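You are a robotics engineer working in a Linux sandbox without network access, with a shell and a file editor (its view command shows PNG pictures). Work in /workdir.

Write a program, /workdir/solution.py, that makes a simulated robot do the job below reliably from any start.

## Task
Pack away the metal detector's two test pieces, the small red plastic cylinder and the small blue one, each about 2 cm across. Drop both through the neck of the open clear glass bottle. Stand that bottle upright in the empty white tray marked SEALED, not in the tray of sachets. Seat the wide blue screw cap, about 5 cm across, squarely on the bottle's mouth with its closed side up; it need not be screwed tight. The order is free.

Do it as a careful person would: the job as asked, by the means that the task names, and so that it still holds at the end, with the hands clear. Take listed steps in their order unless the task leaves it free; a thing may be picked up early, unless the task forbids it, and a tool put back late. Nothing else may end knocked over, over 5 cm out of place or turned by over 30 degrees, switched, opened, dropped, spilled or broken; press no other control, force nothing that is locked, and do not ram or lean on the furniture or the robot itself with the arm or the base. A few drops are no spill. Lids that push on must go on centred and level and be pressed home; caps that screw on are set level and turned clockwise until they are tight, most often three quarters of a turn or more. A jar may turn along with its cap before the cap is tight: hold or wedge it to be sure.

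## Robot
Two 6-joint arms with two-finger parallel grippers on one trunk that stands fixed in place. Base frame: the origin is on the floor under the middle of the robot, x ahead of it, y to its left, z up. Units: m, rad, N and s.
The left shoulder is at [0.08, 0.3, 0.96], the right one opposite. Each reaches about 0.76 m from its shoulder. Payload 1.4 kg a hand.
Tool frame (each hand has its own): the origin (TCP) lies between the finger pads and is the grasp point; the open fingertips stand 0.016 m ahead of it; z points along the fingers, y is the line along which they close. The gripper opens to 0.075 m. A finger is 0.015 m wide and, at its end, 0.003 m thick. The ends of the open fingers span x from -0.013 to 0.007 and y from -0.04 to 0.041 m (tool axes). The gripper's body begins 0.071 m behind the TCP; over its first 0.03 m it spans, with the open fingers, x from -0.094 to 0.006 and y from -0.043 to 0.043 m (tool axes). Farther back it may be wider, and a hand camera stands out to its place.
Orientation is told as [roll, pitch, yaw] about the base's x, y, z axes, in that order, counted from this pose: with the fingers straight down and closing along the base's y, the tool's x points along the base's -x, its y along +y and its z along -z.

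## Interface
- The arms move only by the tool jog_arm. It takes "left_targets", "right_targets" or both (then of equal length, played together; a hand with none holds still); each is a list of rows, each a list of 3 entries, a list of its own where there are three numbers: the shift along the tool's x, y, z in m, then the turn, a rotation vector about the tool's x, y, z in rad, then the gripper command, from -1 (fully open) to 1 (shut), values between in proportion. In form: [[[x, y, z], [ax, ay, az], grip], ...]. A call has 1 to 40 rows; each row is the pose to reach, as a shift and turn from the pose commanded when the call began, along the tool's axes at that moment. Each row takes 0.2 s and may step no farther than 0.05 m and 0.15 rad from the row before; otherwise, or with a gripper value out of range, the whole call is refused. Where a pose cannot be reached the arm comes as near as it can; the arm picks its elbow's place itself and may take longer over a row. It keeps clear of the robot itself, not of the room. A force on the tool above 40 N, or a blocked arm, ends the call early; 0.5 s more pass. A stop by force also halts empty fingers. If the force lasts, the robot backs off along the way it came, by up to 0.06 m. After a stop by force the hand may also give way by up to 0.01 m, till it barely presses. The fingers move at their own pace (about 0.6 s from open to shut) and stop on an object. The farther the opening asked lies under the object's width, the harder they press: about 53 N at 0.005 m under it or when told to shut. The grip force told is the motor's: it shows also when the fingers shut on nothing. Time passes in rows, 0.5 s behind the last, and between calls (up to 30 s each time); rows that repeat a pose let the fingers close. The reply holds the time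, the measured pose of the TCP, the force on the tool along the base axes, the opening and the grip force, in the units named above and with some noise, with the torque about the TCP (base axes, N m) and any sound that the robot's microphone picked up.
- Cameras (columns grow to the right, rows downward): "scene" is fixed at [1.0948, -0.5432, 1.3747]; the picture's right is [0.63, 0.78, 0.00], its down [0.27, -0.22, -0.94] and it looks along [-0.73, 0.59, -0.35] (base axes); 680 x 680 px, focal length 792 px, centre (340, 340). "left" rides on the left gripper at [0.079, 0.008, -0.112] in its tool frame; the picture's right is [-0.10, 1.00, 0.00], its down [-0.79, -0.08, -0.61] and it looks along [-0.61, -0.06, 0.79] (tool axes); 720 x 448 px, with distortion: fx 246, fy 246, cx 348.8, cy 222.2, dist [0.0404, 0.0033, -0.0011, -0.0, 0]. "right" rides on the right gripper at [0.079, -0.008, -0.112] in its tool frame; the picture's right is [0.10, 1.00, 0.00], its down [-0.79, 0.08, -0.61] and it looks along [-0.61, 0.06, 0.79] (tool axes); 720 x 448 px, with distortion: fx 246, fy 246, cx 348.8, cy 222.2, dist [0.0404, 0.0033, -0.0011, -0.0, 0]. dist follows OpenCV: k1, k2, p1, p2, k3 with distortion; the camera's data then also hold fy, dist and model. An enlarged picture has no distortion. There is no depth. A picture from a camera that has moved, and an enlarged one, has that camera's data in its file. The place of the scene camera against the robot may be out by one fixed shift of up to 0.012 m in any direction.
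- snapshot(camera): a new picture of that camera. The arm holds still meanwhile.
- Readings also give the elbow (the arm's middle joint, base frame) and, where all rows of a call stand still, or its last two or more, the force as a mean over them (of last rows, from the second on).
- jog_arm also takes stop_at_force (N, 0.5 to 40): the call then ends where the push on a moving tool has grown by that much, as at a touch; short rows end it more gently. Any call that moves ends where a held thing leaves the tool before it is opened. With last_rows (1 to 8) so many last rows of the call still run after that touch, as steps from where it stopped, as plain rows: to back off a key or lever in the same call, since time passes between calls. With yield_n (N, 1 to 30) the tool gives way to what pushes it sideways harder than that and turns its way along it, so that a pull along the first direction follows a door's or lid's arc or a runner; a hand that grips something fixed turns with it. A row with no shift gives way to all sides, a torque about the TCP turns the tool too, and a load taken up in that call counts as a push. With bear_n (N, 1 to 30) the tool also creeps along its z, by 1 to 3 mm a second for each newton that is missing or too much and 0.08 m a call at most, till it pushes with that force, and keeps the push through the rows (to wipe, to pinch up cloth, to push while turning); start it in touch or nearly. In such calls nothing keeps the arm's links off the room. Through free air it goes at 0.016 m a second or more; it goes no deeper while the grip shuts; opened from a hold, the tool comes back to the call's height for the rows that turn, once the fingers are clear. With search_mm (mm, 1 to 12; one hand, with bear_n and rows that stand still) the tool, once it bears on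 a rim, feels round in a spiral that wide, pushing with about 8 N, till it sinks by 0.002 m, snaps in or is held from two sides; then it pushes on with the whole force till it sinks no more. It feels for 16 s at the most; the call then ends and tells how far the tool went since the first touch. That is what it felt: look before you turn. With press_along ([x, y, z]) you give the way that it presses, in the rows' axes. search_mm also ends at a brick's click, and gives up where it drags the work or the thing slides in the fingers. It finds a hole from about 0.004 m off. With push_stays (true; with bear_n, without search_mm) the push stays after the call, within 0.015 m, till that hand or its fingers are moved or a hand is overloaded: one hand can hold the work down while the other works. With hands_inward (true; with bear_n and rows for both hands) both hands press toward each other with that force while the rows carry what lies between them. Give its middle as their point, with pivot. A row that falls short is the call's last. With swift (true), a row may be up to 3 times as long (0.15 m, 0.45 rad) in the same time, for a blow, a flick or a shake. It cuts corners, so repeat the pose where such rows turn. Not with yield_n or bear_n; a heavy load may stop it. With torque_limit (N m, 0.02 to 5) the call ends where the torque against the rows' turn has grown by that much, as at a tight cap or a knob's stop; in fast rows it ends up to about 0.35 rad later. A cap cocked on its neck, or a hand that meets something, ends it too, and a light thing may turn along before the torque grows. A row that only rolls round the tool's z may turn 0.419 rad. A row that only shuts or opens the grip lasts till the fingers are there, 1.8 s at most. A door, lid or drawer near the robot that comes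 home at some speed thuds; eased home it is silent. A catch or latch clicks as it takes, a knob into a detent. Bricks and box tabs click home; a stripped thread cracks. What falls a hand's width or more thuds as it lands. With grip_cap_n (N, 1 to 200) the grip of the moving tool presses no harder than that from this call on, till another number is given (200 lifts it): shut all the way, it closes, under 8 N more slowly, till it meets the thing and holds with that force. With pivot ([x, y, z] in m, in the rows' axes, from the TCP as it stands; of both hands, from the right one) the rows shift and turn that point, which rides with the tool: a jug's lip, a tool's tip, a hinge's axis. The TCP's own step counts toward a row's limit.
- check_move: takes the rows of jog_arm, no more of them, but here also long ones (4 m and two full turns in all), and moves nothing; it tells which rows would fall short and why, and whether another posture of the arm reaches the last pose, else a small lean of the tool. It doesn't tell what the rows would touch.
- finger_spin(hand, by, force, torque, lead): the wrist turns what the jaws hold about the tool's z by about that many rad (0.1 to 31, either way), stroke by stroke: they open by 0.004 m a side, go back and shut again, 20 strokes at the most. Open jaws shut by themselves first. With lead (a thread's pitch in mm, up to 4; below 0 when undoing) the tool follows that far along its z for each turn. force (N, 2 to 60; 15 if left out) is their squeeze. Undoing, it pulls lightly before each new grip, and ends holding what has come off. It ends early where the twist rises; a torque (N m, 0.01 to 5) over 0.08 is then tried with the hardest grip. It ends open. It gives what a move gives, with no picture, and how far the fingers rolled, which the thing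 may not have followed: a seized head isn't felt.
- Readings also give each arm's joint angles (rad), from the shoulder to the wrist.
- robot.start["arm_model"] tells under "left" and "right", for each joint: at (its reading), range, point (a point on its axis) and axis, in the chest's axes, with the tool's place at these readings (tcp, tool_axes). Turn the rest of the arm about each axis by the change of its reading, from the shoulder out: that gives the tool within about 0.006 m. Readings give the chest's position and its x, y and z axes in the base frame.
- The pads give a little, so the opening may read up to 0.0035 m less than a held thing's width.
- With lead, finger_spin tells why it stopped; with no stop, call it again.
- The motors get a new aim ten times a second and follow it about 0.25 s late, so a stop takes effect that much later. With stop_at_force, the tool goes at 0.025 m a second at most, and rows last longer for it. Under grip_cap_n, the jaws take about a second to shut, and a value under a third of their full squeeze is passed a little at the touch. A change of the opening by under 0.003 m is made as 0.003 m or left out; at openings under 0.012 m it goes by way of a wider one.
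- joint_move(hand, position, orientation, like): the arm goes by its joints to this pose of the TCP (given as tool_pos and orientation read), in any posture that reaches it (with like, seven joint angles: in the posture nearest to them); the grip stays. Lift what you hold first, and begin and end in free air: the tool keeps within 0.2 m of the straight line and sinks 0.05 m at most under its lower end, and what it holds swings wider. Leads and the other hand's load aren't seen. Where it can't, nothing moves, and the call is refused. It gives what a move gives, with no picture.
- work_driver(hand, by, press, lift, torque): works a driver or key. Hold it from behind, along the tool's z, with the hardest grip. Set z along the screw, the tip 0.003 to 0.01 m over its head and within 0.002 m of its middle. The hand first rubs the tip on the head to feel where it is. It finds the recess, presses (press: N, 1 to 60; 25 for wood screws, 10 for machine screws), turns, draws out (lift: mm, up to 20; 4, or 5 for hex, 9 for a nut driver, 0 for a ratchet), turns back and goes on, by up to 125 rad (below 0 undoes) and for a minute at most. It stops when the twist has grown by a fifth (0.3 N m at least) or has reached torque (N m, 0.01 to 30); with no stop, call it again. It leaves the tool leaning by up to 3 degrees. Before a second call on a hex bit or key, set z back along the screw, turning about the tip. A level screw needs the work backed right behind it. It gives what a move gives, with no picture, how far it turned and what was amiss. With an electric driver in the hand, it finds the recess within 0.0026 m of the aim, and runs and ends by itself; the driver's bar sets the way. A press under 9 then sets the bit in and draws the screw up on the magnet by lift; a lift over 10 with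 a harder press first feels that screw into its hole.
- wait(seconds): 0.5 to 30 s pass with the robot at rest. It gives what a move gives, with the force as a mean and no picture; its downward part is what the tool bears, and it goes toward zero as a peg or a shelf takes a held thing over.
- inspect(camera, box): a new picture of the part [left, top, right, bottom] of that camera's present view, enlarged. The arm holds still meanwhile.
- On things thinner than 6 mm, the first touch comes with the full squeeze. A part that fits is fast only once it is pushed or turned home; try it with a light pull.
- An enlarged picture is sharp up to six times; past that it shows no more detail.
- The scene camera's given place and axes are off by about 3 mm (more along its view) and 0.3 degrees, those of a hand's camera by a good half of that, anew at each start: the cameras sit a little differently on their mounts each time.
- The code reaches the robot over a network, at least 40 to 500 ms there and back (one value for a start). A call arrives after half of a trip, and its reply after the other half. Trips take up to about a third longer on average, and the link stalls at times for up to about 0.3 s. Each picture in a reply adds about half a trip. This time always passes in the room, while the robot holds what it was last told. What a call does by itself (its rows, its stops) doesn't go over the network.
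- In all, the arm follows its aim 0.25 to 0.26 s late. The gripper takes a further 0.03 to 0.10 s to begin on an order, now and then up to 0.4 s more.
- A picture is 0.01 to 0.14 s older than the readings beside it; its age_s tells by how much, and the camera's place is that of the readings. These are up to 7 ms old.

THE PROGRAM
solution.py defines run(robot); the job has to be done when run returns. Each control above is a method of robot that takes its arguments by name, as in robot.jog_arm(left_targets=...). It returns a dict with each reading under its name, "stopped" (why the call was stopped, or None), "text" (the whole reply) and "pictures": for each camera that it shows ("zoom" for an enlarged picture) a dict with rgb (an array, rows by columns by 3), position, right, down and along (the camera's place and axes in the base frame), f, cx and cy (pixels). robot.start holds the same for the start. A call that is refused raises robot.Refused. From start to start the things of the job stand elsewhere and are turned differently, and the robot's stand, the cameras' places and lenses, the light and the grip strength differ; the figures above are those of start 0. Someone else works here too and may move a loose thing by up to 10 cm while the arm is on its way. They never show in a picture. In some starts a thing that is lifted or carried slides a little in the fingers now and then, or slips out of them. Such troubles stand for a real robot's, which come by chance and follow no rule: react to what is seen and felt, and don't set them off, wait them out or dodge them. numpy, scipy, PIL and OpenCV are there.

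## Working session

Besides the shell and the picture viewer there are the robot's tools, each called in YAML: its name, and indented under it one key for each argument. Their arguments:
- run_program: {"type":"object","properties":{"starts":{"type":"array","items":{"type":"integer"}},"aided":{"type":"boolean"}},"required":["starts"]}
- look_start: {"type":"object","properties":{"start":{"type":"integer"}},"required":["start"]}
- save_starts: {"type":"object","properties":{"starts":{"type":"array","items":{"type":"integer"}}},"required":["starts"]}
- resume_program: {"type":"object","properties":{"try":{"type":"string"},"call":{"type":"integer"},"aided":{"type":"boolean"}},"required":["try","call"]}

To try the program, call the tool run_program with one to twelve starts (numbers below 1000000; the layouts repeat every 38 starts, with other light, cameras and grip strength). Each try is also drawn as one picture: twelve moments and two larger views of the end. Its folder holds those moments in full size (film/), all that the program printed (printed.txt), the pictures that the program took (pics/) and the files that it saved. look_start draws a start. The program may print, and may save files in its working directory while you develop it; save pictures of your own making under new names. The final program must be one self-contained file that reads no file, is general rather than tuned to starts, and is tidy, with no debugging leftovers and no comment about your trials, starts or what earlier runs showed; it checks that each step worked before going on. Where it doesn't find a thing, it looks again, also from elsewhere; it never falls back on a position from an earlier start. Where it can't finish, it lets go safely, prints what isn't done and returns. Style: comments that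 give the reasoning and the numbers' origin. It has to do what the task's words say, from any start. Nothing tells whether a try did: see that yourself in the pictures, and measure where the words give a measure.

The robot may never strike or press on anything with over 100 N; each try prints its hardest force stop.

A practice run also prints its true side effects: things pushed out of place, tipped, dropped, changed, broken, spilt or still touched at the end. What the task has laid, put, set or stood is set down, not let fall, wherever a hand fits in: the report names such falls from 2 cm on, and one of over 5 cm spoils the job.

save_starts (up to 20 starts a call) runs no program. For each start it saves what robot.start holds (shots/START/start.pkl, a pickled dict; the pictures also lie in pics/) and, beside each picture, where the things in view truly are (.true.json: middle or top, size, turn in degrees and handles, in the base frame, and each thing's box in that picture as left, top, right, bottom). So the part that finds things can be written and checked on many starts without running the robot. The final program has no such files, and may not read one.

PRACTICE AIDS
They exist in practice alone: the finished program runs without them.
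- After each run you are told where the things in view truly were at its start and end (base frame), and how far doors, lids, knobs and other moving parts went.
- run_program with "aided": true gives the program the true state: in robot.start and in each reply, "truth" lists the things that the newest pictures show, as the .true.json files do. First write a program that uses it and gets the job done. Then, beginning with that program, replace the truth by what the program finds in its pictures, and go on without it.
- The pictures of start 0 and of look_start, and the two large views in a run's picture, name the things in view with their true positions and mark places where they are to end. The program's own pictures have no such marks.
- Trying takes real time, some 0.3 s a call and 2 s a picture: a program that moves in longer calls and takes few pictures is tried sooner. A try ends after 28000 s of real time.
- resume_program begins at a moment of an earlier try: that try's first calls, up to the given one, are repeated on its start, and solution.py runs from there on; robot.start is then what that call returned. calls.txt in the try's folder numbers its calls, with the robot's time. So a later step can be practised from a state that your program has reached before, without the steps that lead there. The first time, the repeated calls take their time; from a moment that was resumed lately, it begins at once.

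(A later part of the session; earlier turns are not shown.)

View /workdir/dev/m0.jpg

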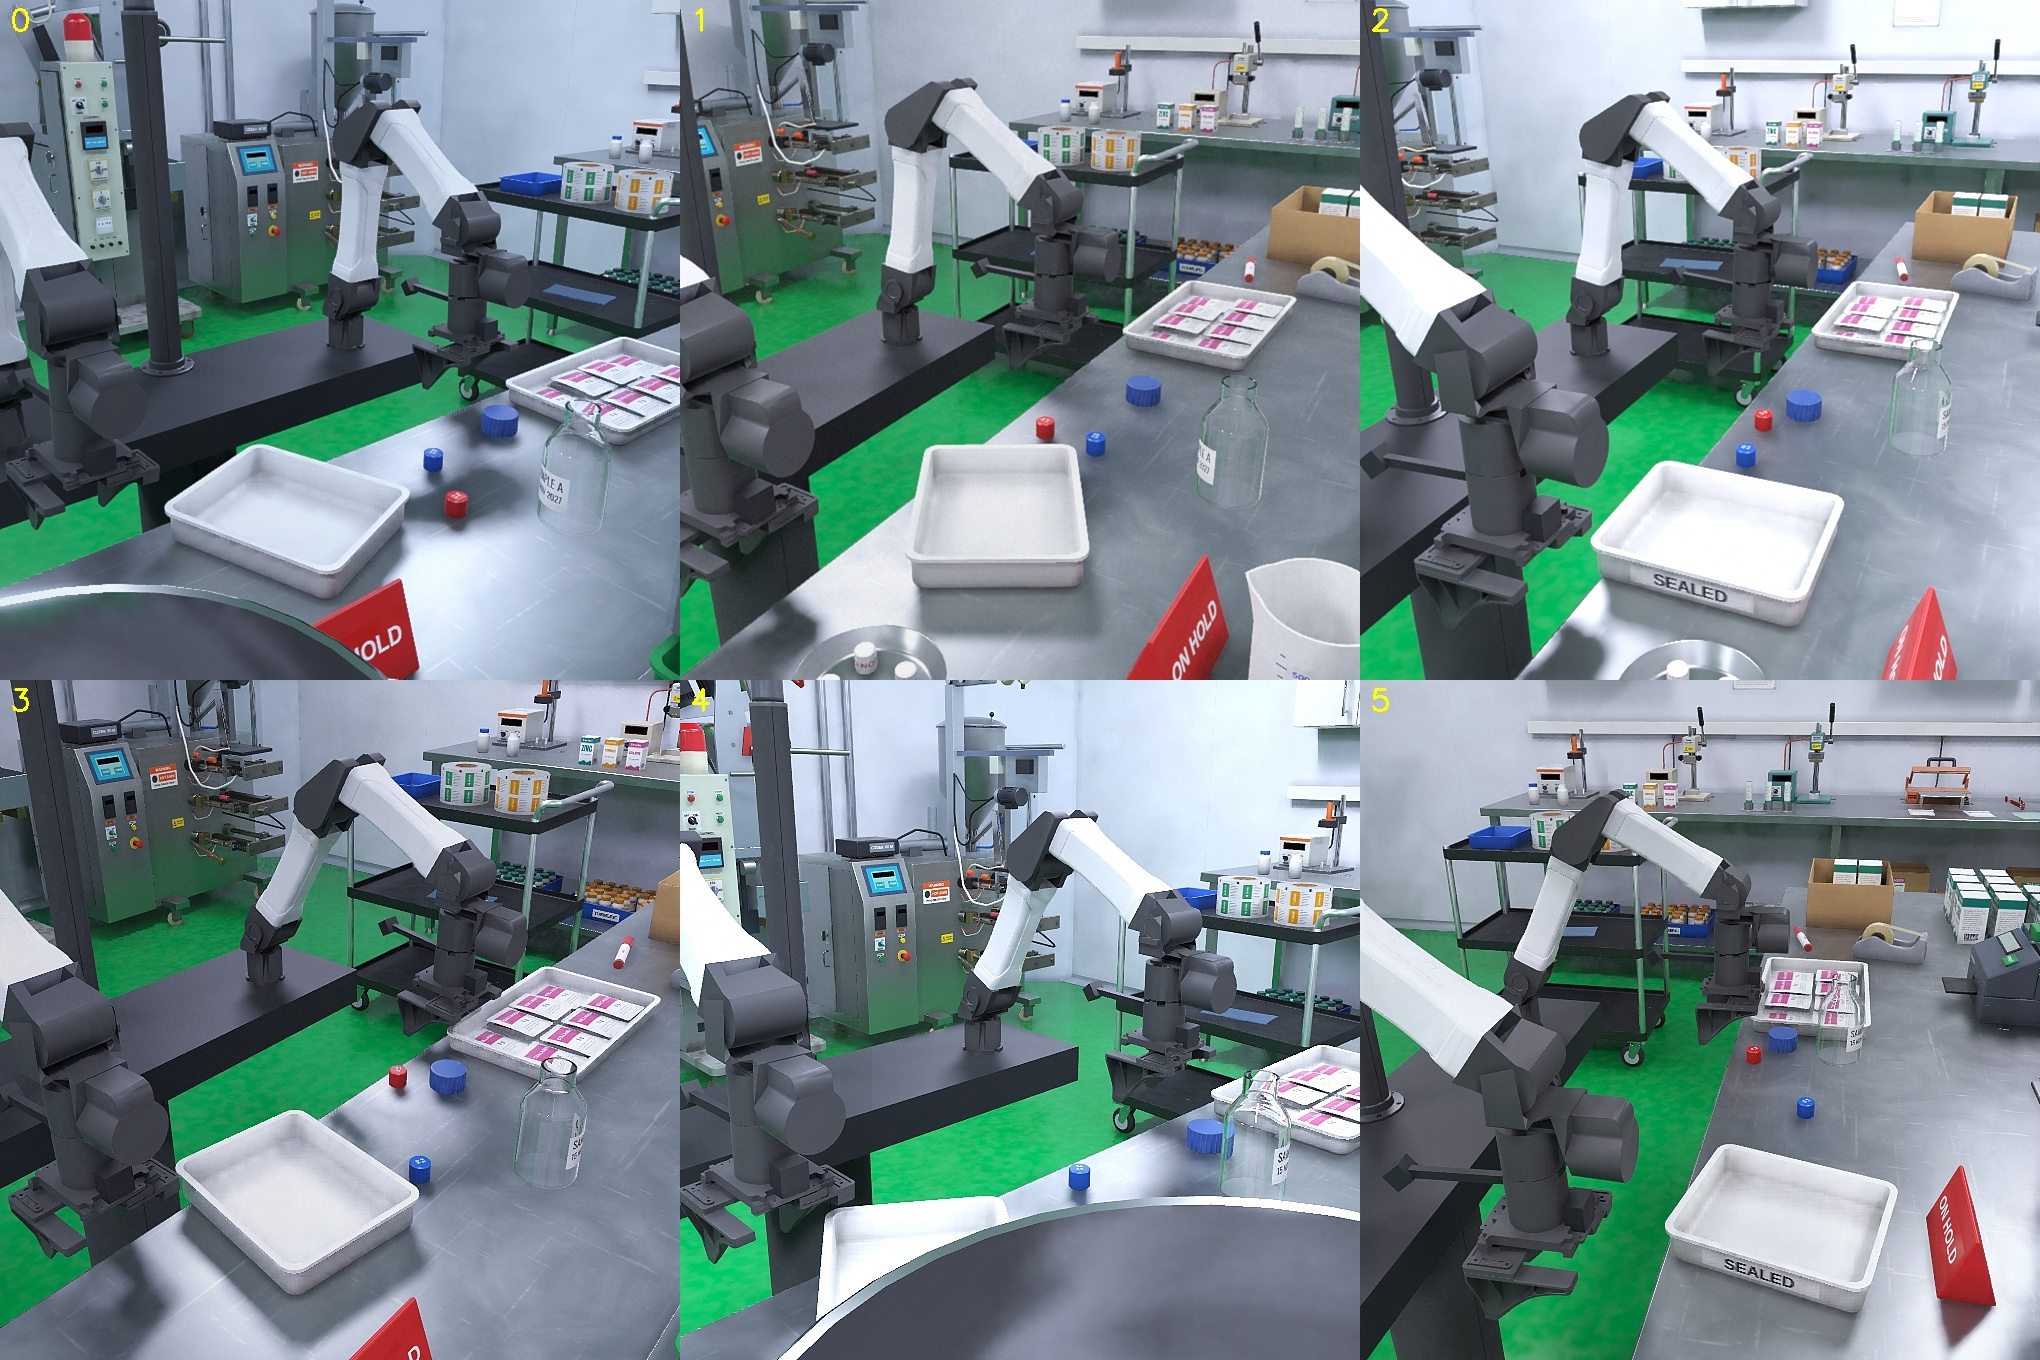

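View /workdir/dev/m6.jpg

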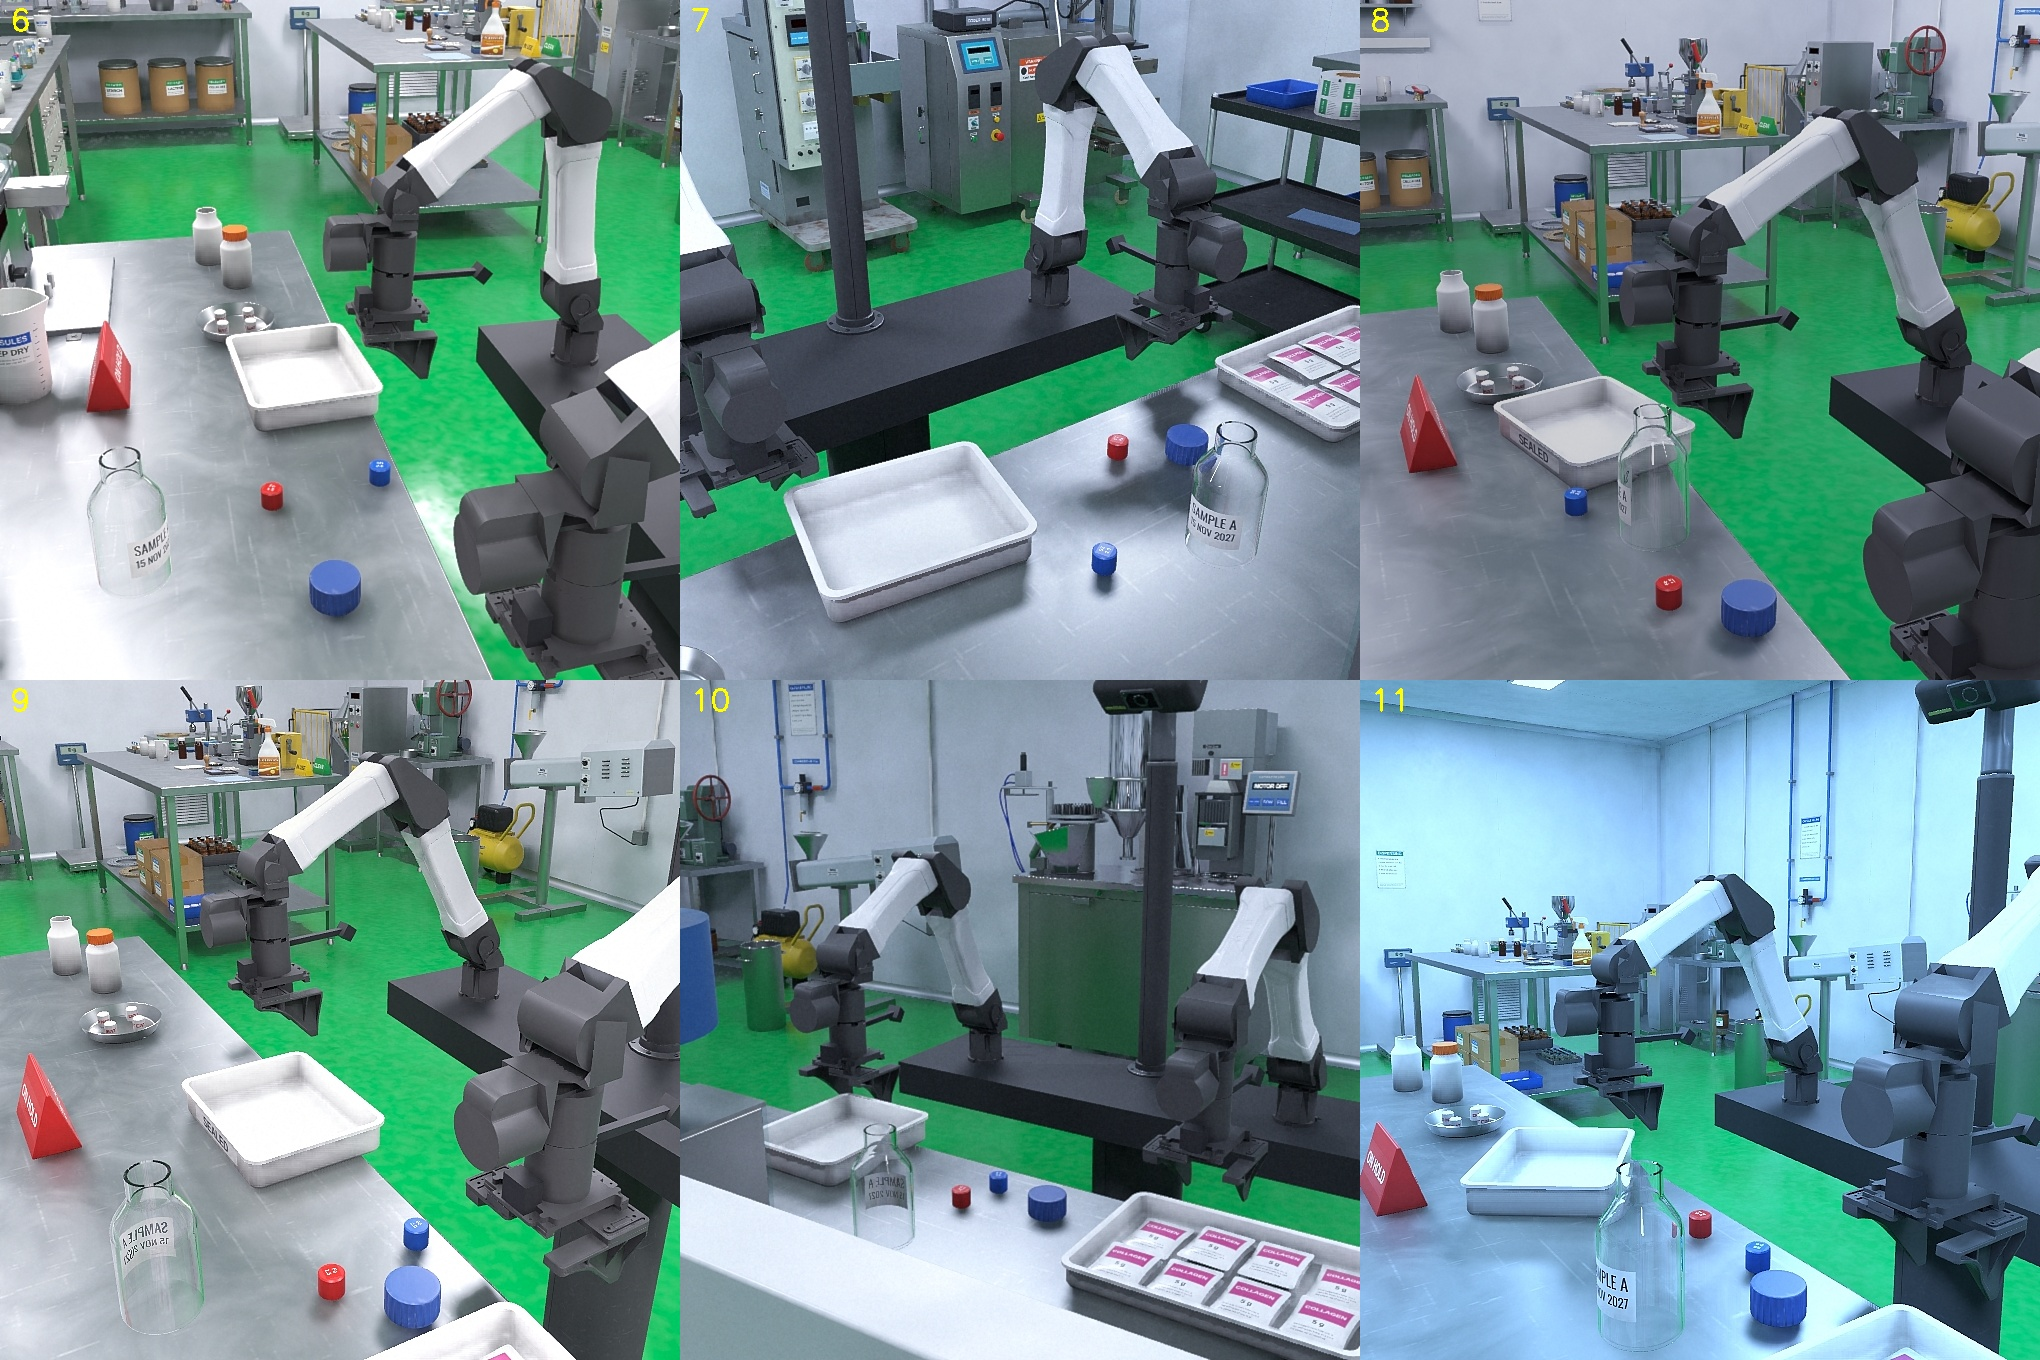

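View /workdir/dev/m12.jpg

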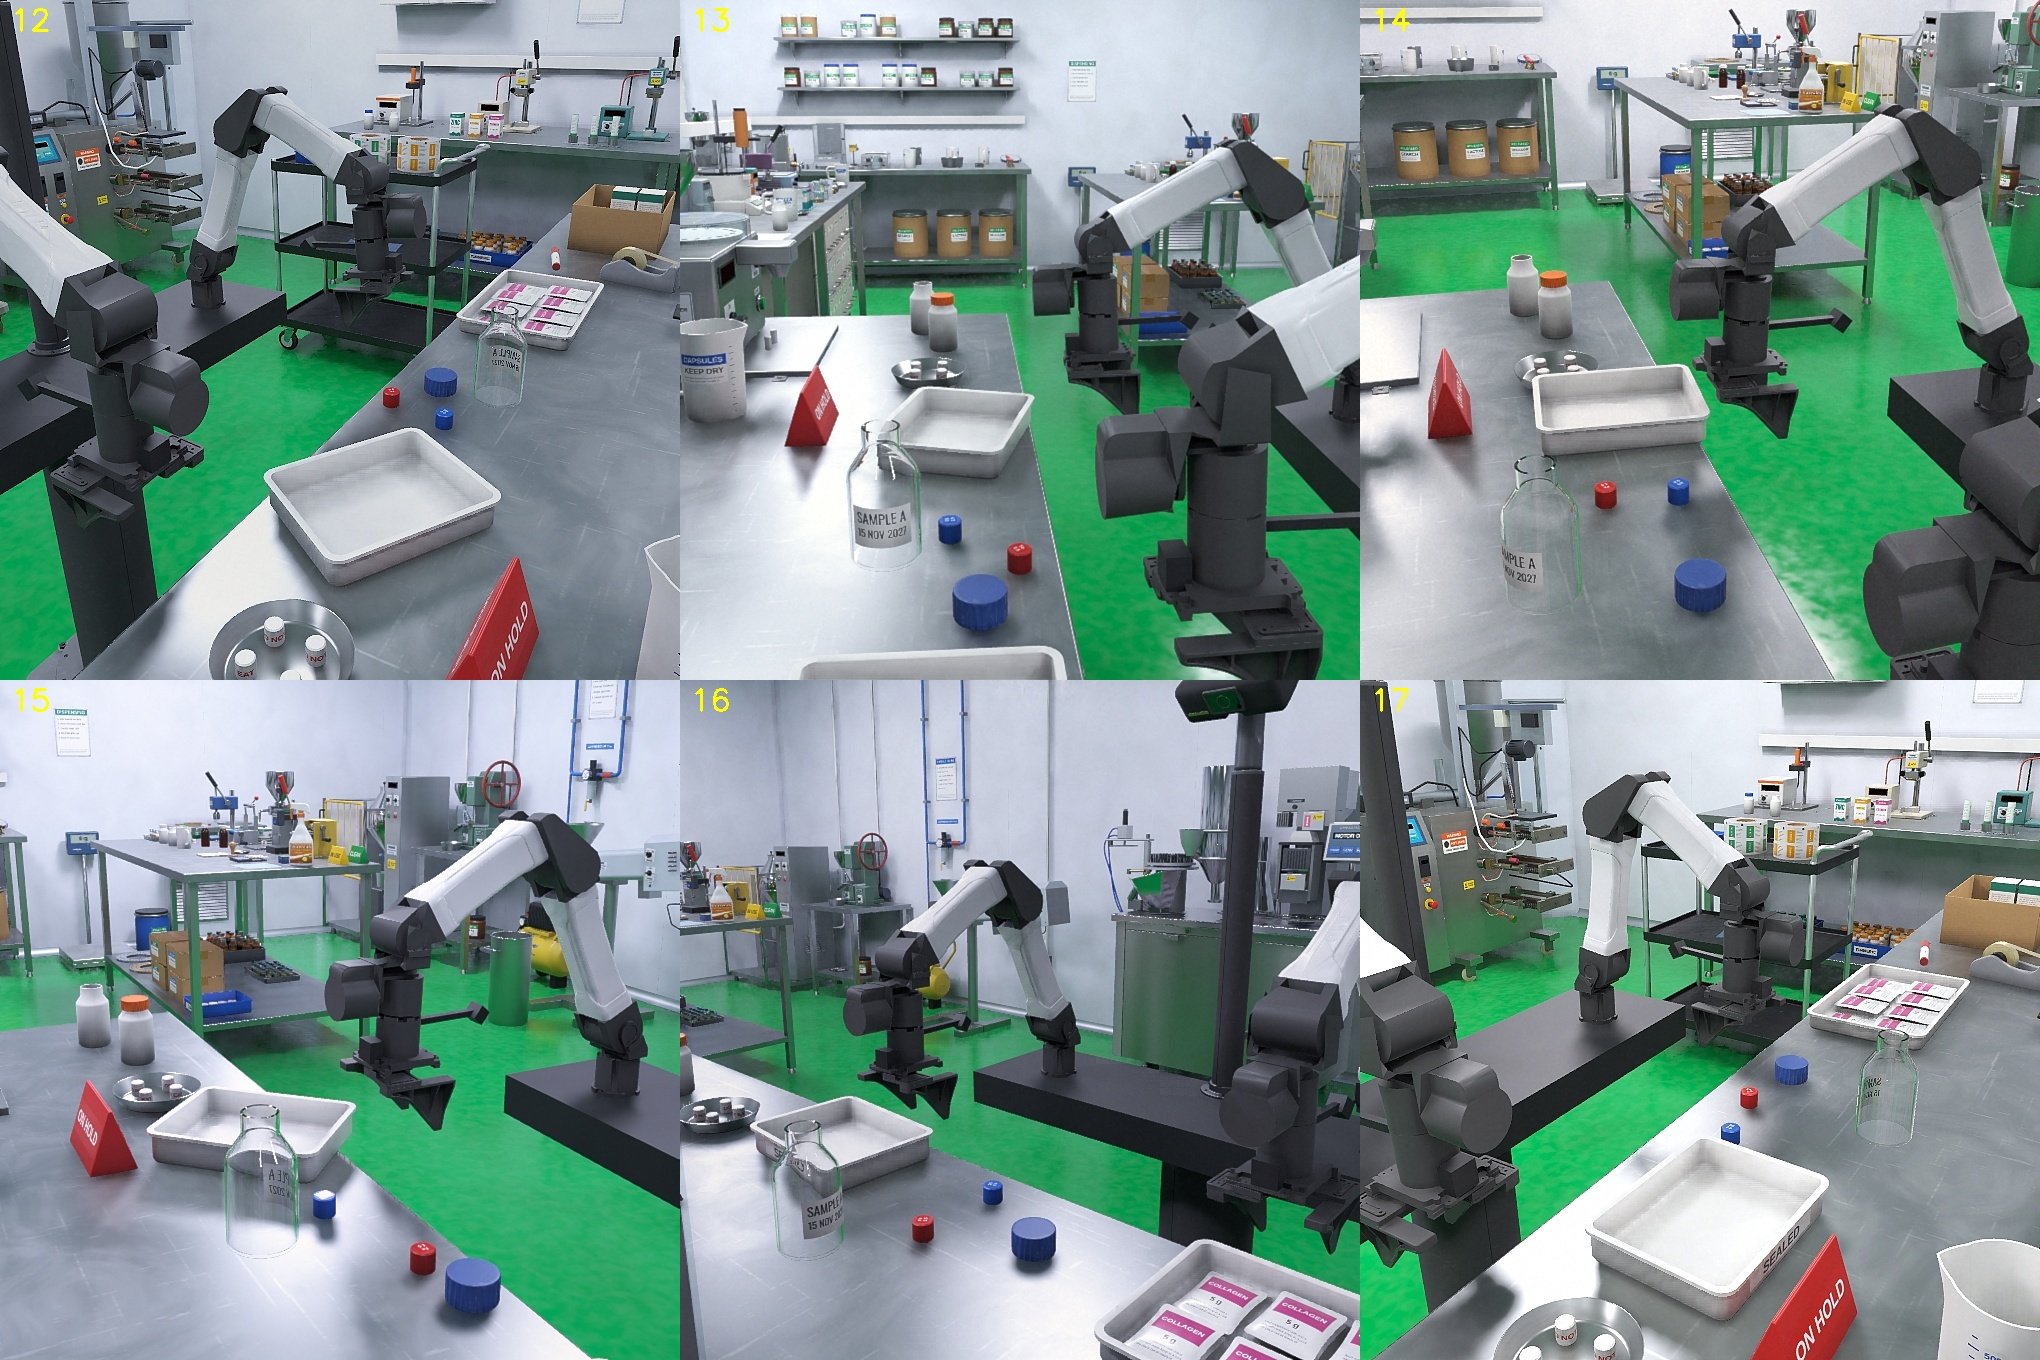

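```bash
cd /workdir; cat > dev/base.py <<'E'
import numpy as np, cv2, pickle
from scipy.spatial.transform import Rotation as Rot
from scipy.optimize import least_squares
R0=np.diag([-1.,1.,-1.])
def rv(v): return Rot.from_rotvec(v).as_matrix()
def lg(R): return Rot.from_matrix(R).as_rotvec()
def ori2R(o): return Rot.from_euler('xyz',o).as_matrix()@R0
def R2ori(R): return Rot.from_matrix(R@R0.T).as_euler('xyz')
def toolR(yaw,tilt,roll=0.): return rv([0,0,yaw])@rv([0,-tilt,0])@R0@rv([0,0,roll])
class Kin:
    def __init__(s,start,side):
        m=start['arm_model'][side]; s.idx=[0,1,3,4,5,6]
        c=np.array(start['chest position'])
        s.at=np.array(m['at'])[s.idx]; s.rng=np.array(m['range'])[s.idx]
        s.pt=np.array(m['point'])[s.idx]+c; s.ax=np.array(m['axis'])[s.idx]; s.ax/=np.linalg.norm(s.ax,axis=1)[:,None]
        s.tcp=np.array(m['tcp'])+c; s.R=Rot.from_matrix(np.array(m['tool_axes']).T).as_matrix()
    def fk(s,q,jac=False):
        R=np.eye(3); t=np.zeros(3); A=[];P=[]
        for i in range(6):
            A.append(R@s.ax[i]);P.append(R@s.pt[i]+t)
            Ri=cv2.Rodrigues(s.ax[i]*(q[i]-s.at[i]))[0]
            t=t+R@(s.pt[i]-Ri@s.pt[i]); R=R@Ri
        p=R@s.tcp+t
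        if jac:
            A=np.array(A);P=np.array(P)
            return p,R@s.R,np.vstack([np.cross(A,p-P).T,A.T])
        return p,R@s.R
    def ik(s,p,R,q0=None):
        q=s.at.copy() if q0 is None else np.array(q0)
        for i in range(80):
            pp,RR,J=s.fk(q,True); e=np.r_[p-pp,0.3*lg(R@RR.T)]; J[3:]*=0.3
            if np.linalg.norm(e)<1e-5: break
            d=np.linalg.solve(J.T@J+1e-4*np.eye(6),J.T@e); d*=min(1,0.3/max(abs(d).max(),1e-9))
            q=np.clip(q+d,s.rng[:,0],s.rng[:,1]); q[2]=max(q[2],0.25)
        return q,np.linalg.norm(e)
class Arm:
    def __init__(s,robot,side):
        s.robot=robot; s.side=side; s.kin=Kin(robot.start,side); s.r=robot.start; s.grip=-1
        s.cp,s.cR=s.pose(); s.base=s.kin.pt[0]
    def pose(s): return np.array(s.r[s.side+'_tool_pos']),ori2R(s.r[s.side+'_orientation'])
    def q(s): return np.array(s.r[s.side+'_joint angles'])[s.kin.idx]
    def go(s,p,R=None,step=0.03,hold=1,**kw):
        p=np.array(p,float); R=s.cR if R is None else R
        d=s.cR.T@(p-s.cp); w=lg(s.cR.T@R)
        n=int(max(1,np.ceil(np.linalg.norm(d)/step),np.ceil(np.linalg.norm(w)/0.12)))
        rows=[[list(d*k/n),list(w*k/n),s.grip] for k in range(1,n+1)]
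        rows+=[rows[-1]]*hold
        s.r=s.robot.jog_arm(**{s.side+'_targets':rows},**kw)
        s.cp,s.cR=p,R
        pp,RR=s.pose()
        print(s.side,'t',s.r['time'],'go',p.round(4),'err mm',((pp-p)*1e3).round(1),'deg',np.degrees(lg(RR@R.T)).round(2),'F',s.r[s.side+'_force'],'op',s.r[s.side+'_opening'],s.r['stopped'] or '')
        return s.r
    def yaw(s,p): return np.arctan2(p[1]-s.base[1],p[0]-s.base[0])
LOG=[]
def log(tag,r):
    LOG.append((tag,r)); return r
def flush(): pickle.dump(LOG,open('log.pkl','wb'))
E
cat > dev/e1.py <<'E'
def run(robot):
    log('start',robot.start)
    L=Arm(robot,'left');Rr=Arm(robot,'right')
    for a in (L,Rr):
        sg=1 if a.side=='left' else -1
        r=a.go([0.30,0.3*sg,1.05],toolR(0,0.2)); print(r['text'],list(r.keys()),list(r['pictures']))
        for p,t in (([0.36,0.2*sg,1.15],20),([0.42,0.15*sg,1.10],35),([0.42,0.15*sg,1.03],50),([0.42,0.3*sg,1.10],35)):
            a.go(p,toolR(a.yaw(p),np.radians(t)))
            r=log('snap',robot.snapshot(camera=a.side))
        print(r['text'])
        r=log('zoom',robot.inspect(camera=a.side,box=[250,100,450,300])); print(r['text'],{k:(v.shape if k=='rgb' else v) for k,v in r['pictures']['zoom'].items()})
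        r=log('zoom',robot.inspect(camera=a.side,box=[0,0,720,448])); print({k:(v.shape if k=='rgb' else v) for k,v in r['pictures']['zoom'].items()})
        a.go([0.30,0.35*sg,1.10],toolR(0.2*sg,0.4))
    flush()
E
cat dev/base.py dev/e1.py > solution.py
python3 - <<'E'
exec(open('/workdir/dev/base.py').read())
d=pickle.load(open('/workdir/shots/0/start.pkl','rb'))
k=Kin(d,'left'); print(k.fk(np.array(d['left_joint angles'])[k.idx]), ori2R(d['left_orientation']))
for z in (0.895,0.95,1.0,1.03,1.06,1.1,1.15):
    row=[]
    for t in (0,20,30,40,45,50,55,60,70,80,90):
        ok=[r for r in np.arange(0.2,0.8,0.005) if k.ik(np.array([0.06+r,0.3,z]),toolR(0,np.radians(t)))[1]<5e-4]
        row.append(f'{t}:{min(ok):.2f}-{max(ok):.3f}' if ok else f'{t}:-')
    print(z,' '.join(row))
E
```

```text
(array([0.30487375, 0.29724677, 0.88422704]), array([[-0.99994379,  0.00998374, -0.00356926],
       [ 0.0100078 ,  0.99992688, -0.00678832],
       [ 0.00350123, -0.00682366, -0.99997059]])) [[-0.999948    0.00998559 -0.00206985]
 [ 0.00999981  0.99992564 -0.00697959]
 [ 0.002      -0.00699993 -0.9999735 ]]
0.895 0:0.20-0.455 20:0.20-0.545 30:0.20-0.590 40:0.20-0.635 45:0.20-0.655 50:0.20-0.675 55:0.20-0.695 60:0.20-0.710 70:0.30-0.740 80:0.34-0.760 90:0.48-0.775
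0.95 0:0.20-0.415 20:0.20-0.520 30:0.20-0.565 40:0.20-0.615 45:0.20-0.635 50:0.20-0.660 55:0.20-0.680 60:0.20-0.700 70:0.20-0.730 80:0.29-0.755 90:0.34-0.775
1.0 0:0.20-0.350 20:0.20-0.490 30:0.20-0.540 40:0.20-0.590 45:0.20-0.615 50:0.20-0.635 55:0.20-0.660 60:0.20-0.680 70:0.20-0.720 80:0.21-0.745 90:0.24-0.765
1.03 0:0.20-0.275 20:0.20-0.470 30:0.20-0.520 40:0.20-0.570 45:0.20-0.595 50:0.20-0.620 55:0.20-0.645 60:0.20-0.665 70:0.20-0.705 80:0.20-0.740 90:0.23-0.760
1.06 0:- 20:0.20-0.435 30:0.20-0.495 40:0.20-0.550 45:0.20-0.575 50:0.20-0.600 55:0.20-0.625 60:0.20-0.650 70:0.20-0.695 80:0.20-0.730 90:0.21-0.755
1.1 0:- 20:0.20-0.365 30:0.20-0.460 40:0.20-0.515 45:0.20-0.545 50:0.20-0.570 55:0.20-0.600 60:0.20-0.625 70:0.20-0.670 80:0.20-0.710 90:0.20-0.740
1.15 0:- 20:- 30:0.22-0.365 40:0.20-0.460 45:0.20-0.495 50:0.20-0.525 55:0.20-0.555 60:0.20-0.585 70:0.20-0.640 80:0.20-0.685 90:0.20-0.720
```

run_program:
  starts: [0]
  aided: true

```text
start 0: the program ran to its end; ended at 22 s after 24 calls; force stops 0; side effects: lab bottle/cap lies loose on lab bottle, it isn't pressed or screwed on; picture: runs/002_start0/film.png
truly, at the start (base frame, m): test piece middle [0.497, 0.08, 0.891], turned 21.0 degrees; lab bottle middle [0.671, 0.116, 0.948], turned -23.0 degrees; test piece middle [0.584, 0.028, 0.891], turned 2.0 degrees; tray middle [0.498, -0.136, 0.9], turned -160.0 degrees; cap middle [0.48, 0.224, 0.893], turned 90.0 degrees; powder sachet middle [0.479, 0.346, 0.888], turned 89.0 degrees; powder sachet middle [0.477, 0.417, 0.888], turned 88.0 degrees; powder sachet middle [0.477, 0.417, 0.896], turned 87.0 degrees; powder sachet middle [0.477, 0.484, 0.888], turned 93.0 degrees; powder sachet middle [0.477, 0.484, 0.896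], turned 90.0 degrees; desiccant canister middle [0.529, -0.431, 0.894], turned 80.0 degrees; tray middle [0.52, 0.45, 0.895], turned -90.0 degrees; powder sachet middle [0.564, 0.346, 0.896], turned 92.0 degrees; desiccant canister middle [0.528, -0.472, 0.894], turned -72.0 degrees; desiccant dish middle [0.55, -0.45, 0.891], turned 90.0 degrees; powder sachet middle [0.565, 0.415, 0.888], turned 89.0 degrees
truly, at the end (base frame, m): test piece middle [0.497, 0.08, 0.891], turned 21.0 degrees; lab bottle middle [0.671, 0.116, 0.948], turned -23.0 degrees; test piece middle [0.584, 0.028, 0.891], turned 2.0 degrees; tray middle [0.523, -0.211, 0.9], turned -159.0 degrees; cap middle [0.48, 0.224, 0.893], turned 90.0 degrees; powder sachet middle [0.477, 0.417, 0.896], turned 87.0 degrees; powder sachet middle [0.477, 0.417, 0.888], turned 88.0 degrees; powder sachet middle [0.479, 0.346, 0.888], turned 89.0 degrees; powder sachet middle [0.477, 0.484, 0.896], turned 90.0 degrees; powder sachet middle [0.477, 0.484, 0.888], turned 93.0 degrees; tray middle [0.52, 0.45, 0.895], turned -90.0 degrees; powder sachet middle [0.476, 0.553, 0.888], turned 91.0 degrees; desiccant canister middle [0.529, -0.431, 0.894], turned 80.0 degrees; desiccant canister middle [0.528, -0.472, 0.894], turned -72.0 degrees; desiccant dish middle [0.55, -0.45, 0.891], turned 90.0 degrees; powder sachet middle [0.565, 0.415, 0.896], turned 90.0 degrees
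5.7] deg [0.85 3.51 9.05] F [2.1, -1.2, 2.3] op 0.075 
right t 13.1 go [ 0.3  -0.3   1.05] err mm [-1.4  2.8 -2.1] deg [0.28 0.69 0.06] F [-1.1, -0.4, -3.0] op 0.075 
time: 13.1
left_tool_pos: [0.2473, 0.3866, 1.0543]
left_orientation: [0.033, -0.345, 0.346]
left_force: [1.7, -1.0, 1.8]
left_torque: [0.05, -0.01, 0.04]
left_opening: 0.075
left_grasp_force: 0.0
left_joint angles: [-0.41, -0.351, 0.0, 1.808, 1.337, 1.583, -0.061]
left_elbow: [-0.0049, 0.2719, 1.2082]
right_tool_pos: [0.2986, -0.2972, 1.0479]
right_orientation: [0.005, -0.188, 0.0]
right_force: [-1.1, -0.4, -3.0]
right_torque: [0.05, -0.02, 0.03]
right_opening: 0.075
right_grasp_force: 0.2
right_joint angles: [0.007, -0.098, 0.0, 1.63, 1.421, 1.567, 0.007]
right_elbow: [0.054, -0.3001, 1.223]
right joints allow a turn about the tool's z of: [2.094, -2.094]
chest position: [0.0001, 0.0, 0.96]
chest axes: [[1.0, 0.0, 0.0], [0.0, 1.0, 0.0], [0.0, 0.0, 1.0]] ['stopped', 'text', 'time', 'left_tool_pos', 'left_orientation', 'left_force', 'left_torque', 'left_opening', 'left_grasp_force', 'left_joint angles', 'left_elbow', 'right_tool_pos', 'right_orientation', 'right_force', 'right_torque', 'right_opening', 'right_grasp_force', 'right_joint angles', 'right_elbow', "right joints allow a turn about the tool's z of", 'chest position', 'chest axes', 'truth', 'pictures'] []
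right t 14.3 go [ 0.36 -0.2   1.15] err mm [-34.3 -55.1 -55.4] deg [ -0.54   4.42 -10.14] F [-4.8, -2.2, -5.0] op 0.075 
right t 16.1 go [ 0.42 -0.15  1.1 ] err mm [-29.  -67.1 -59.4] deg [ -0.51   4.76 -10.23] F [2.8, -1.3, 2.3] op 0.075 
right t 17.6 go [ 0.42 -0.15  1.03] err mm [-33.5 -66.  -61. ] deg [-0.52  4.98 -9.99] F [3.0, 1.3, 1.8] op 0.075 
right t 19.8 go [ 0.42 -0.3   1.1 ] err mm [-56.  -61.2 -62.8] deg [-0.56  4.47 -9.81] F [-1.9, 1.6, -3.4] op 0.075 
taken
2.27 times; it has an f, cx and cy of its own {'position': array([ 0.2395, -0.3468,  1.0941]), 'right': array([ 0.0881,  0.9939, -0.0669]), 'down': array([0.3769, 0.029 , 0.9258]), 'along': array([ 0.9221, -0.1068, -0.372 ]), 'f': 558.1, 'cx': 357.3, 'cy': 273.9, 'age_s': 0.102, 'rgb': (450, 720, 3)}
{'position': array([ 0.2395, -0.3468,  1.0941]), 'right': array([ 0.0881,  0.9939, -0.0669]), 'down': array([0.3769, 0.029 , 0.9258]), 'along': array([ 0.9221, -0.1068, -0.372 ]), 'f': 255.4, 'cx': 353.0, 'cy': 222.6, 'age_s': 0.088, 'rgb': (450, 720, 3)}
right t 22.2 go [ 0.3  -0.35  1.1 ] err mm [-57.4 -42.  -48.1] deg [-0.95  3.85 -9.87] F [2.7, 0.6, 1.3] op 0.075
```

```bash
cd /workdir/runs/002_start0; ls . pics | head -80; cat calls.txt | cut -c1-200 | head -30; python3 - <<'E'
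import pickle,cv2,numpy as np
L=pickle.load(open('log.pkl','rb'))
ims=[]
for t,r in L[1:]:
    for c,p in r['pictures'].items():
        print(t,c,p['rgb'].shape,p['f'],r.get('time'),[ (x['centre']) for x in r.get('truth',[]) if x['name']=='tray'] if isinstance(r.get('truth'),list) else type(r.get('truth')))
        if t=='snap': ims.append(p['rgb'][::-1,::-1,::-1])
print(L[1][1].keys())
cv2.imwrite('/workdir/dev/v.jpg',np.vstack([np.hstack(ims[1:3]),np.hstack(ims[5:7])]))
E
```

```text
.:
calls.txt
film
film.png
log.pkl
pics
printed.txt
solution.py

pics:
000_left.json
000_left.png
000_right.json
000_right.png
000_scene.json
000_scene.png
003_left.json
003_left.png
006_left.json
006_left.png
008_left.json
008_left.png
010_left.json
010_left.png
011_zoom.json
011_zoom.png
012_zoom.json
012_zoom.png
017_right.json
017_right.png
019_right.json
019_right.png
022_right.json
022_right.png
024_right.json
024_right.png
025_zoom.json
025_zoom.png
026_zoom.json
026_zoom.png
1 2.0 s jog_arm
2 3.4 s jog_arm
3 3.5 s snapshot
4 5.1 s jog_arm
5 5.2 s snapshot
6 6.7 s jog_arm
7 6.8 s snapshot
8 8.8 s jog_arm
9 8.9 s snapshot
10 9.1 s inspect
11 9.2 s inspect
12 11.1 s jog_arm
13 13.1 s jog_arm
14 14.3 s jog_arm
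15 14.4 s snapshot
16 16.1 s jog_arm
17 16.1 s snapshot
18 17.6 s jog_arm
19 17.7 s snapshot
20 19.8 s jog_arm
21 19.9 s snapshot
22 20.0 s inspect
23 20.3 s inspect
24 22.2 s jog_arm
snap left (448, 720, 3) 246.0 None [[0.498, -0.136, 0.9]]
snap left (448, 720, 3) 246.0 None [[0.498, -0.136, 0.9]]
snap left (448, 720, 3) 246.0 None [[0.498, -0.136, 0.9], [0.52, 0.45, 0.895]]
snap left (448, 720, 3) 246.0 None [[0.498, -0.136, 0.9], [0.52, 0.45, 0.895]]
zoom zoom (450, 720, 3) 558.1 None [[0.498, -0.136, 0.9], [0.52, 0.45, 0.895]]
zoom zoom (450, 720, 3) 255.4 None [[0.498, -0.136, 0.9], [0.52, 0.45, 0.895]]
snap right (448, 720, 3) 246.0 None [[0.498, -0.136, 0.9], [0.52, 0.45, 0.895]]
snap right (448, 720, 3) 246.0 None [[0.498, -0.136, 0.9], [0.52, 0.45, 0.895]]
snap right (448, 720, 3) 246.0 None [[0.523, -0.211, 0.9]]
snap right (448, 720, 3) 246.0 None [[0.523, -0.211, 0.9]]
zoom zoom (450, 720, 3) 558.1 None [[0.523, -0.211, 0.9]]
zoom zoom (450, 720, 3) 255.4 None [[0.523, -0.211, 0.9]]
dict_keys(['stopped', 'text', 'taken', 'truth', 'pictures'])
```

View /workdir/dev/v.jpg

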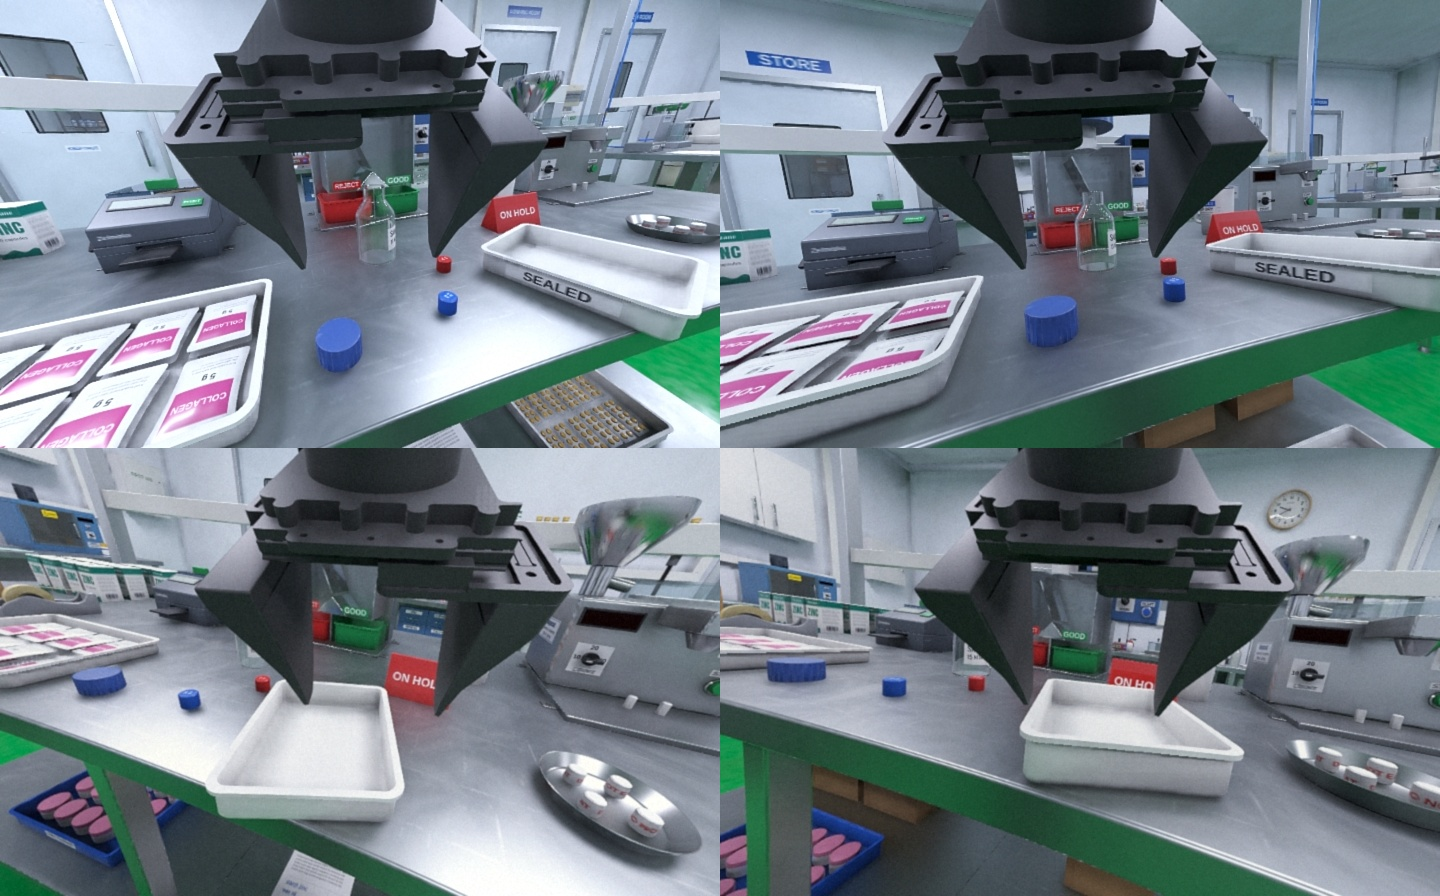

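```bash
cd /workdir; cat > dev/e2.py <<'E'
def goj(a,p,R,**kw):
    q0,_=a.kin.ik(a.cp,a.cR,a.q()); q1,e=a.kin.ik(np.array(p),R,q0)
    assert e<1e-3,(p,e)
    n=int(np.ceil(max(np.linalg.norm(p-a.cp)/0.03,np.linalg.norm(lg(R@a.cR.T))/0.1,1)))
    rows=[]
    for k in range(1,n+1):
        pp,RR=a.kin.fk(q0+(q1-q0)*k/n)
        rows.append([list(a.cR.T@(pp-a.cp)),list(lg(a.cR.T@RR)),a.grip])
    a.r=a.robot.jog_arm(**{a.side+'_targets':rows+[rows[-1]]},**kw); a.cp,a.cR=pp,RR
    p2,R2=a.pose()
    print(a.side,a.r['time'],'err',((p2-pp)*1e3).round(1),np.degrees(lg(R2@RR.T)).round(2),'dq',np.sign(q1-q0).astype(int),((a.q()-q1)*1e3).round(0),'F',a.r[a.side+'_force'],a.r['stopped'] or '')
def run(robot):
    log('start',robot.start)
    rng=np.random.default_rng(1)
    L=Arm(robot,'left');Rr=Arm(robot,'right')
    for a in (L,Rr):
        sg=1 if a.side=='left' else -1
        a.go([0.30,0.3*sg,1.03],toolR(0,0.3))
    for a in (L,Rr):
        sg=1 if a.side=='left' else -1
        goj(a,np.array([0.33,0.3*sg,1.09]),toolR(0,0.5))
        n=0
        while n<16:
            yaw=-sg*rng.uniform(0.0,0.65); r=rng.uniform(0.3,0.62); z=rng.uniform(1.075,1.13); t=np.radians(rng.uniform(25,62))
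            if r<0.42 : z=rng.uniform(0.98,1.1)
            p=np.array([0.06+r*np.cos(yaw),0.3*sg+r*np.sin(yaw),z]); R=toolR(yaw+rng.uniform(-.2,.2),t)
            q,e=a.kin.ik(p,R)
            if e>1e-4 or q[2]<0.45: continue
            n+=1
            if z<1.07 or a.cp[2]<1.07:
                goj(a,np.array([0.38,0.2*sg,1.1]),toolR(-0.3*sg,0.7))
            goj(a,p,R)
            r=robot.snapshot(camera=a.side); r['read']=a.r; log('snap',r)
        goj(a,np.array([0.33,0.35*sg,1.1]),toolR(0.2*sg,0.6))
    flush()
E
cat dev/base.py dev/e2.py > solution.py
```

```text
(no output)
```

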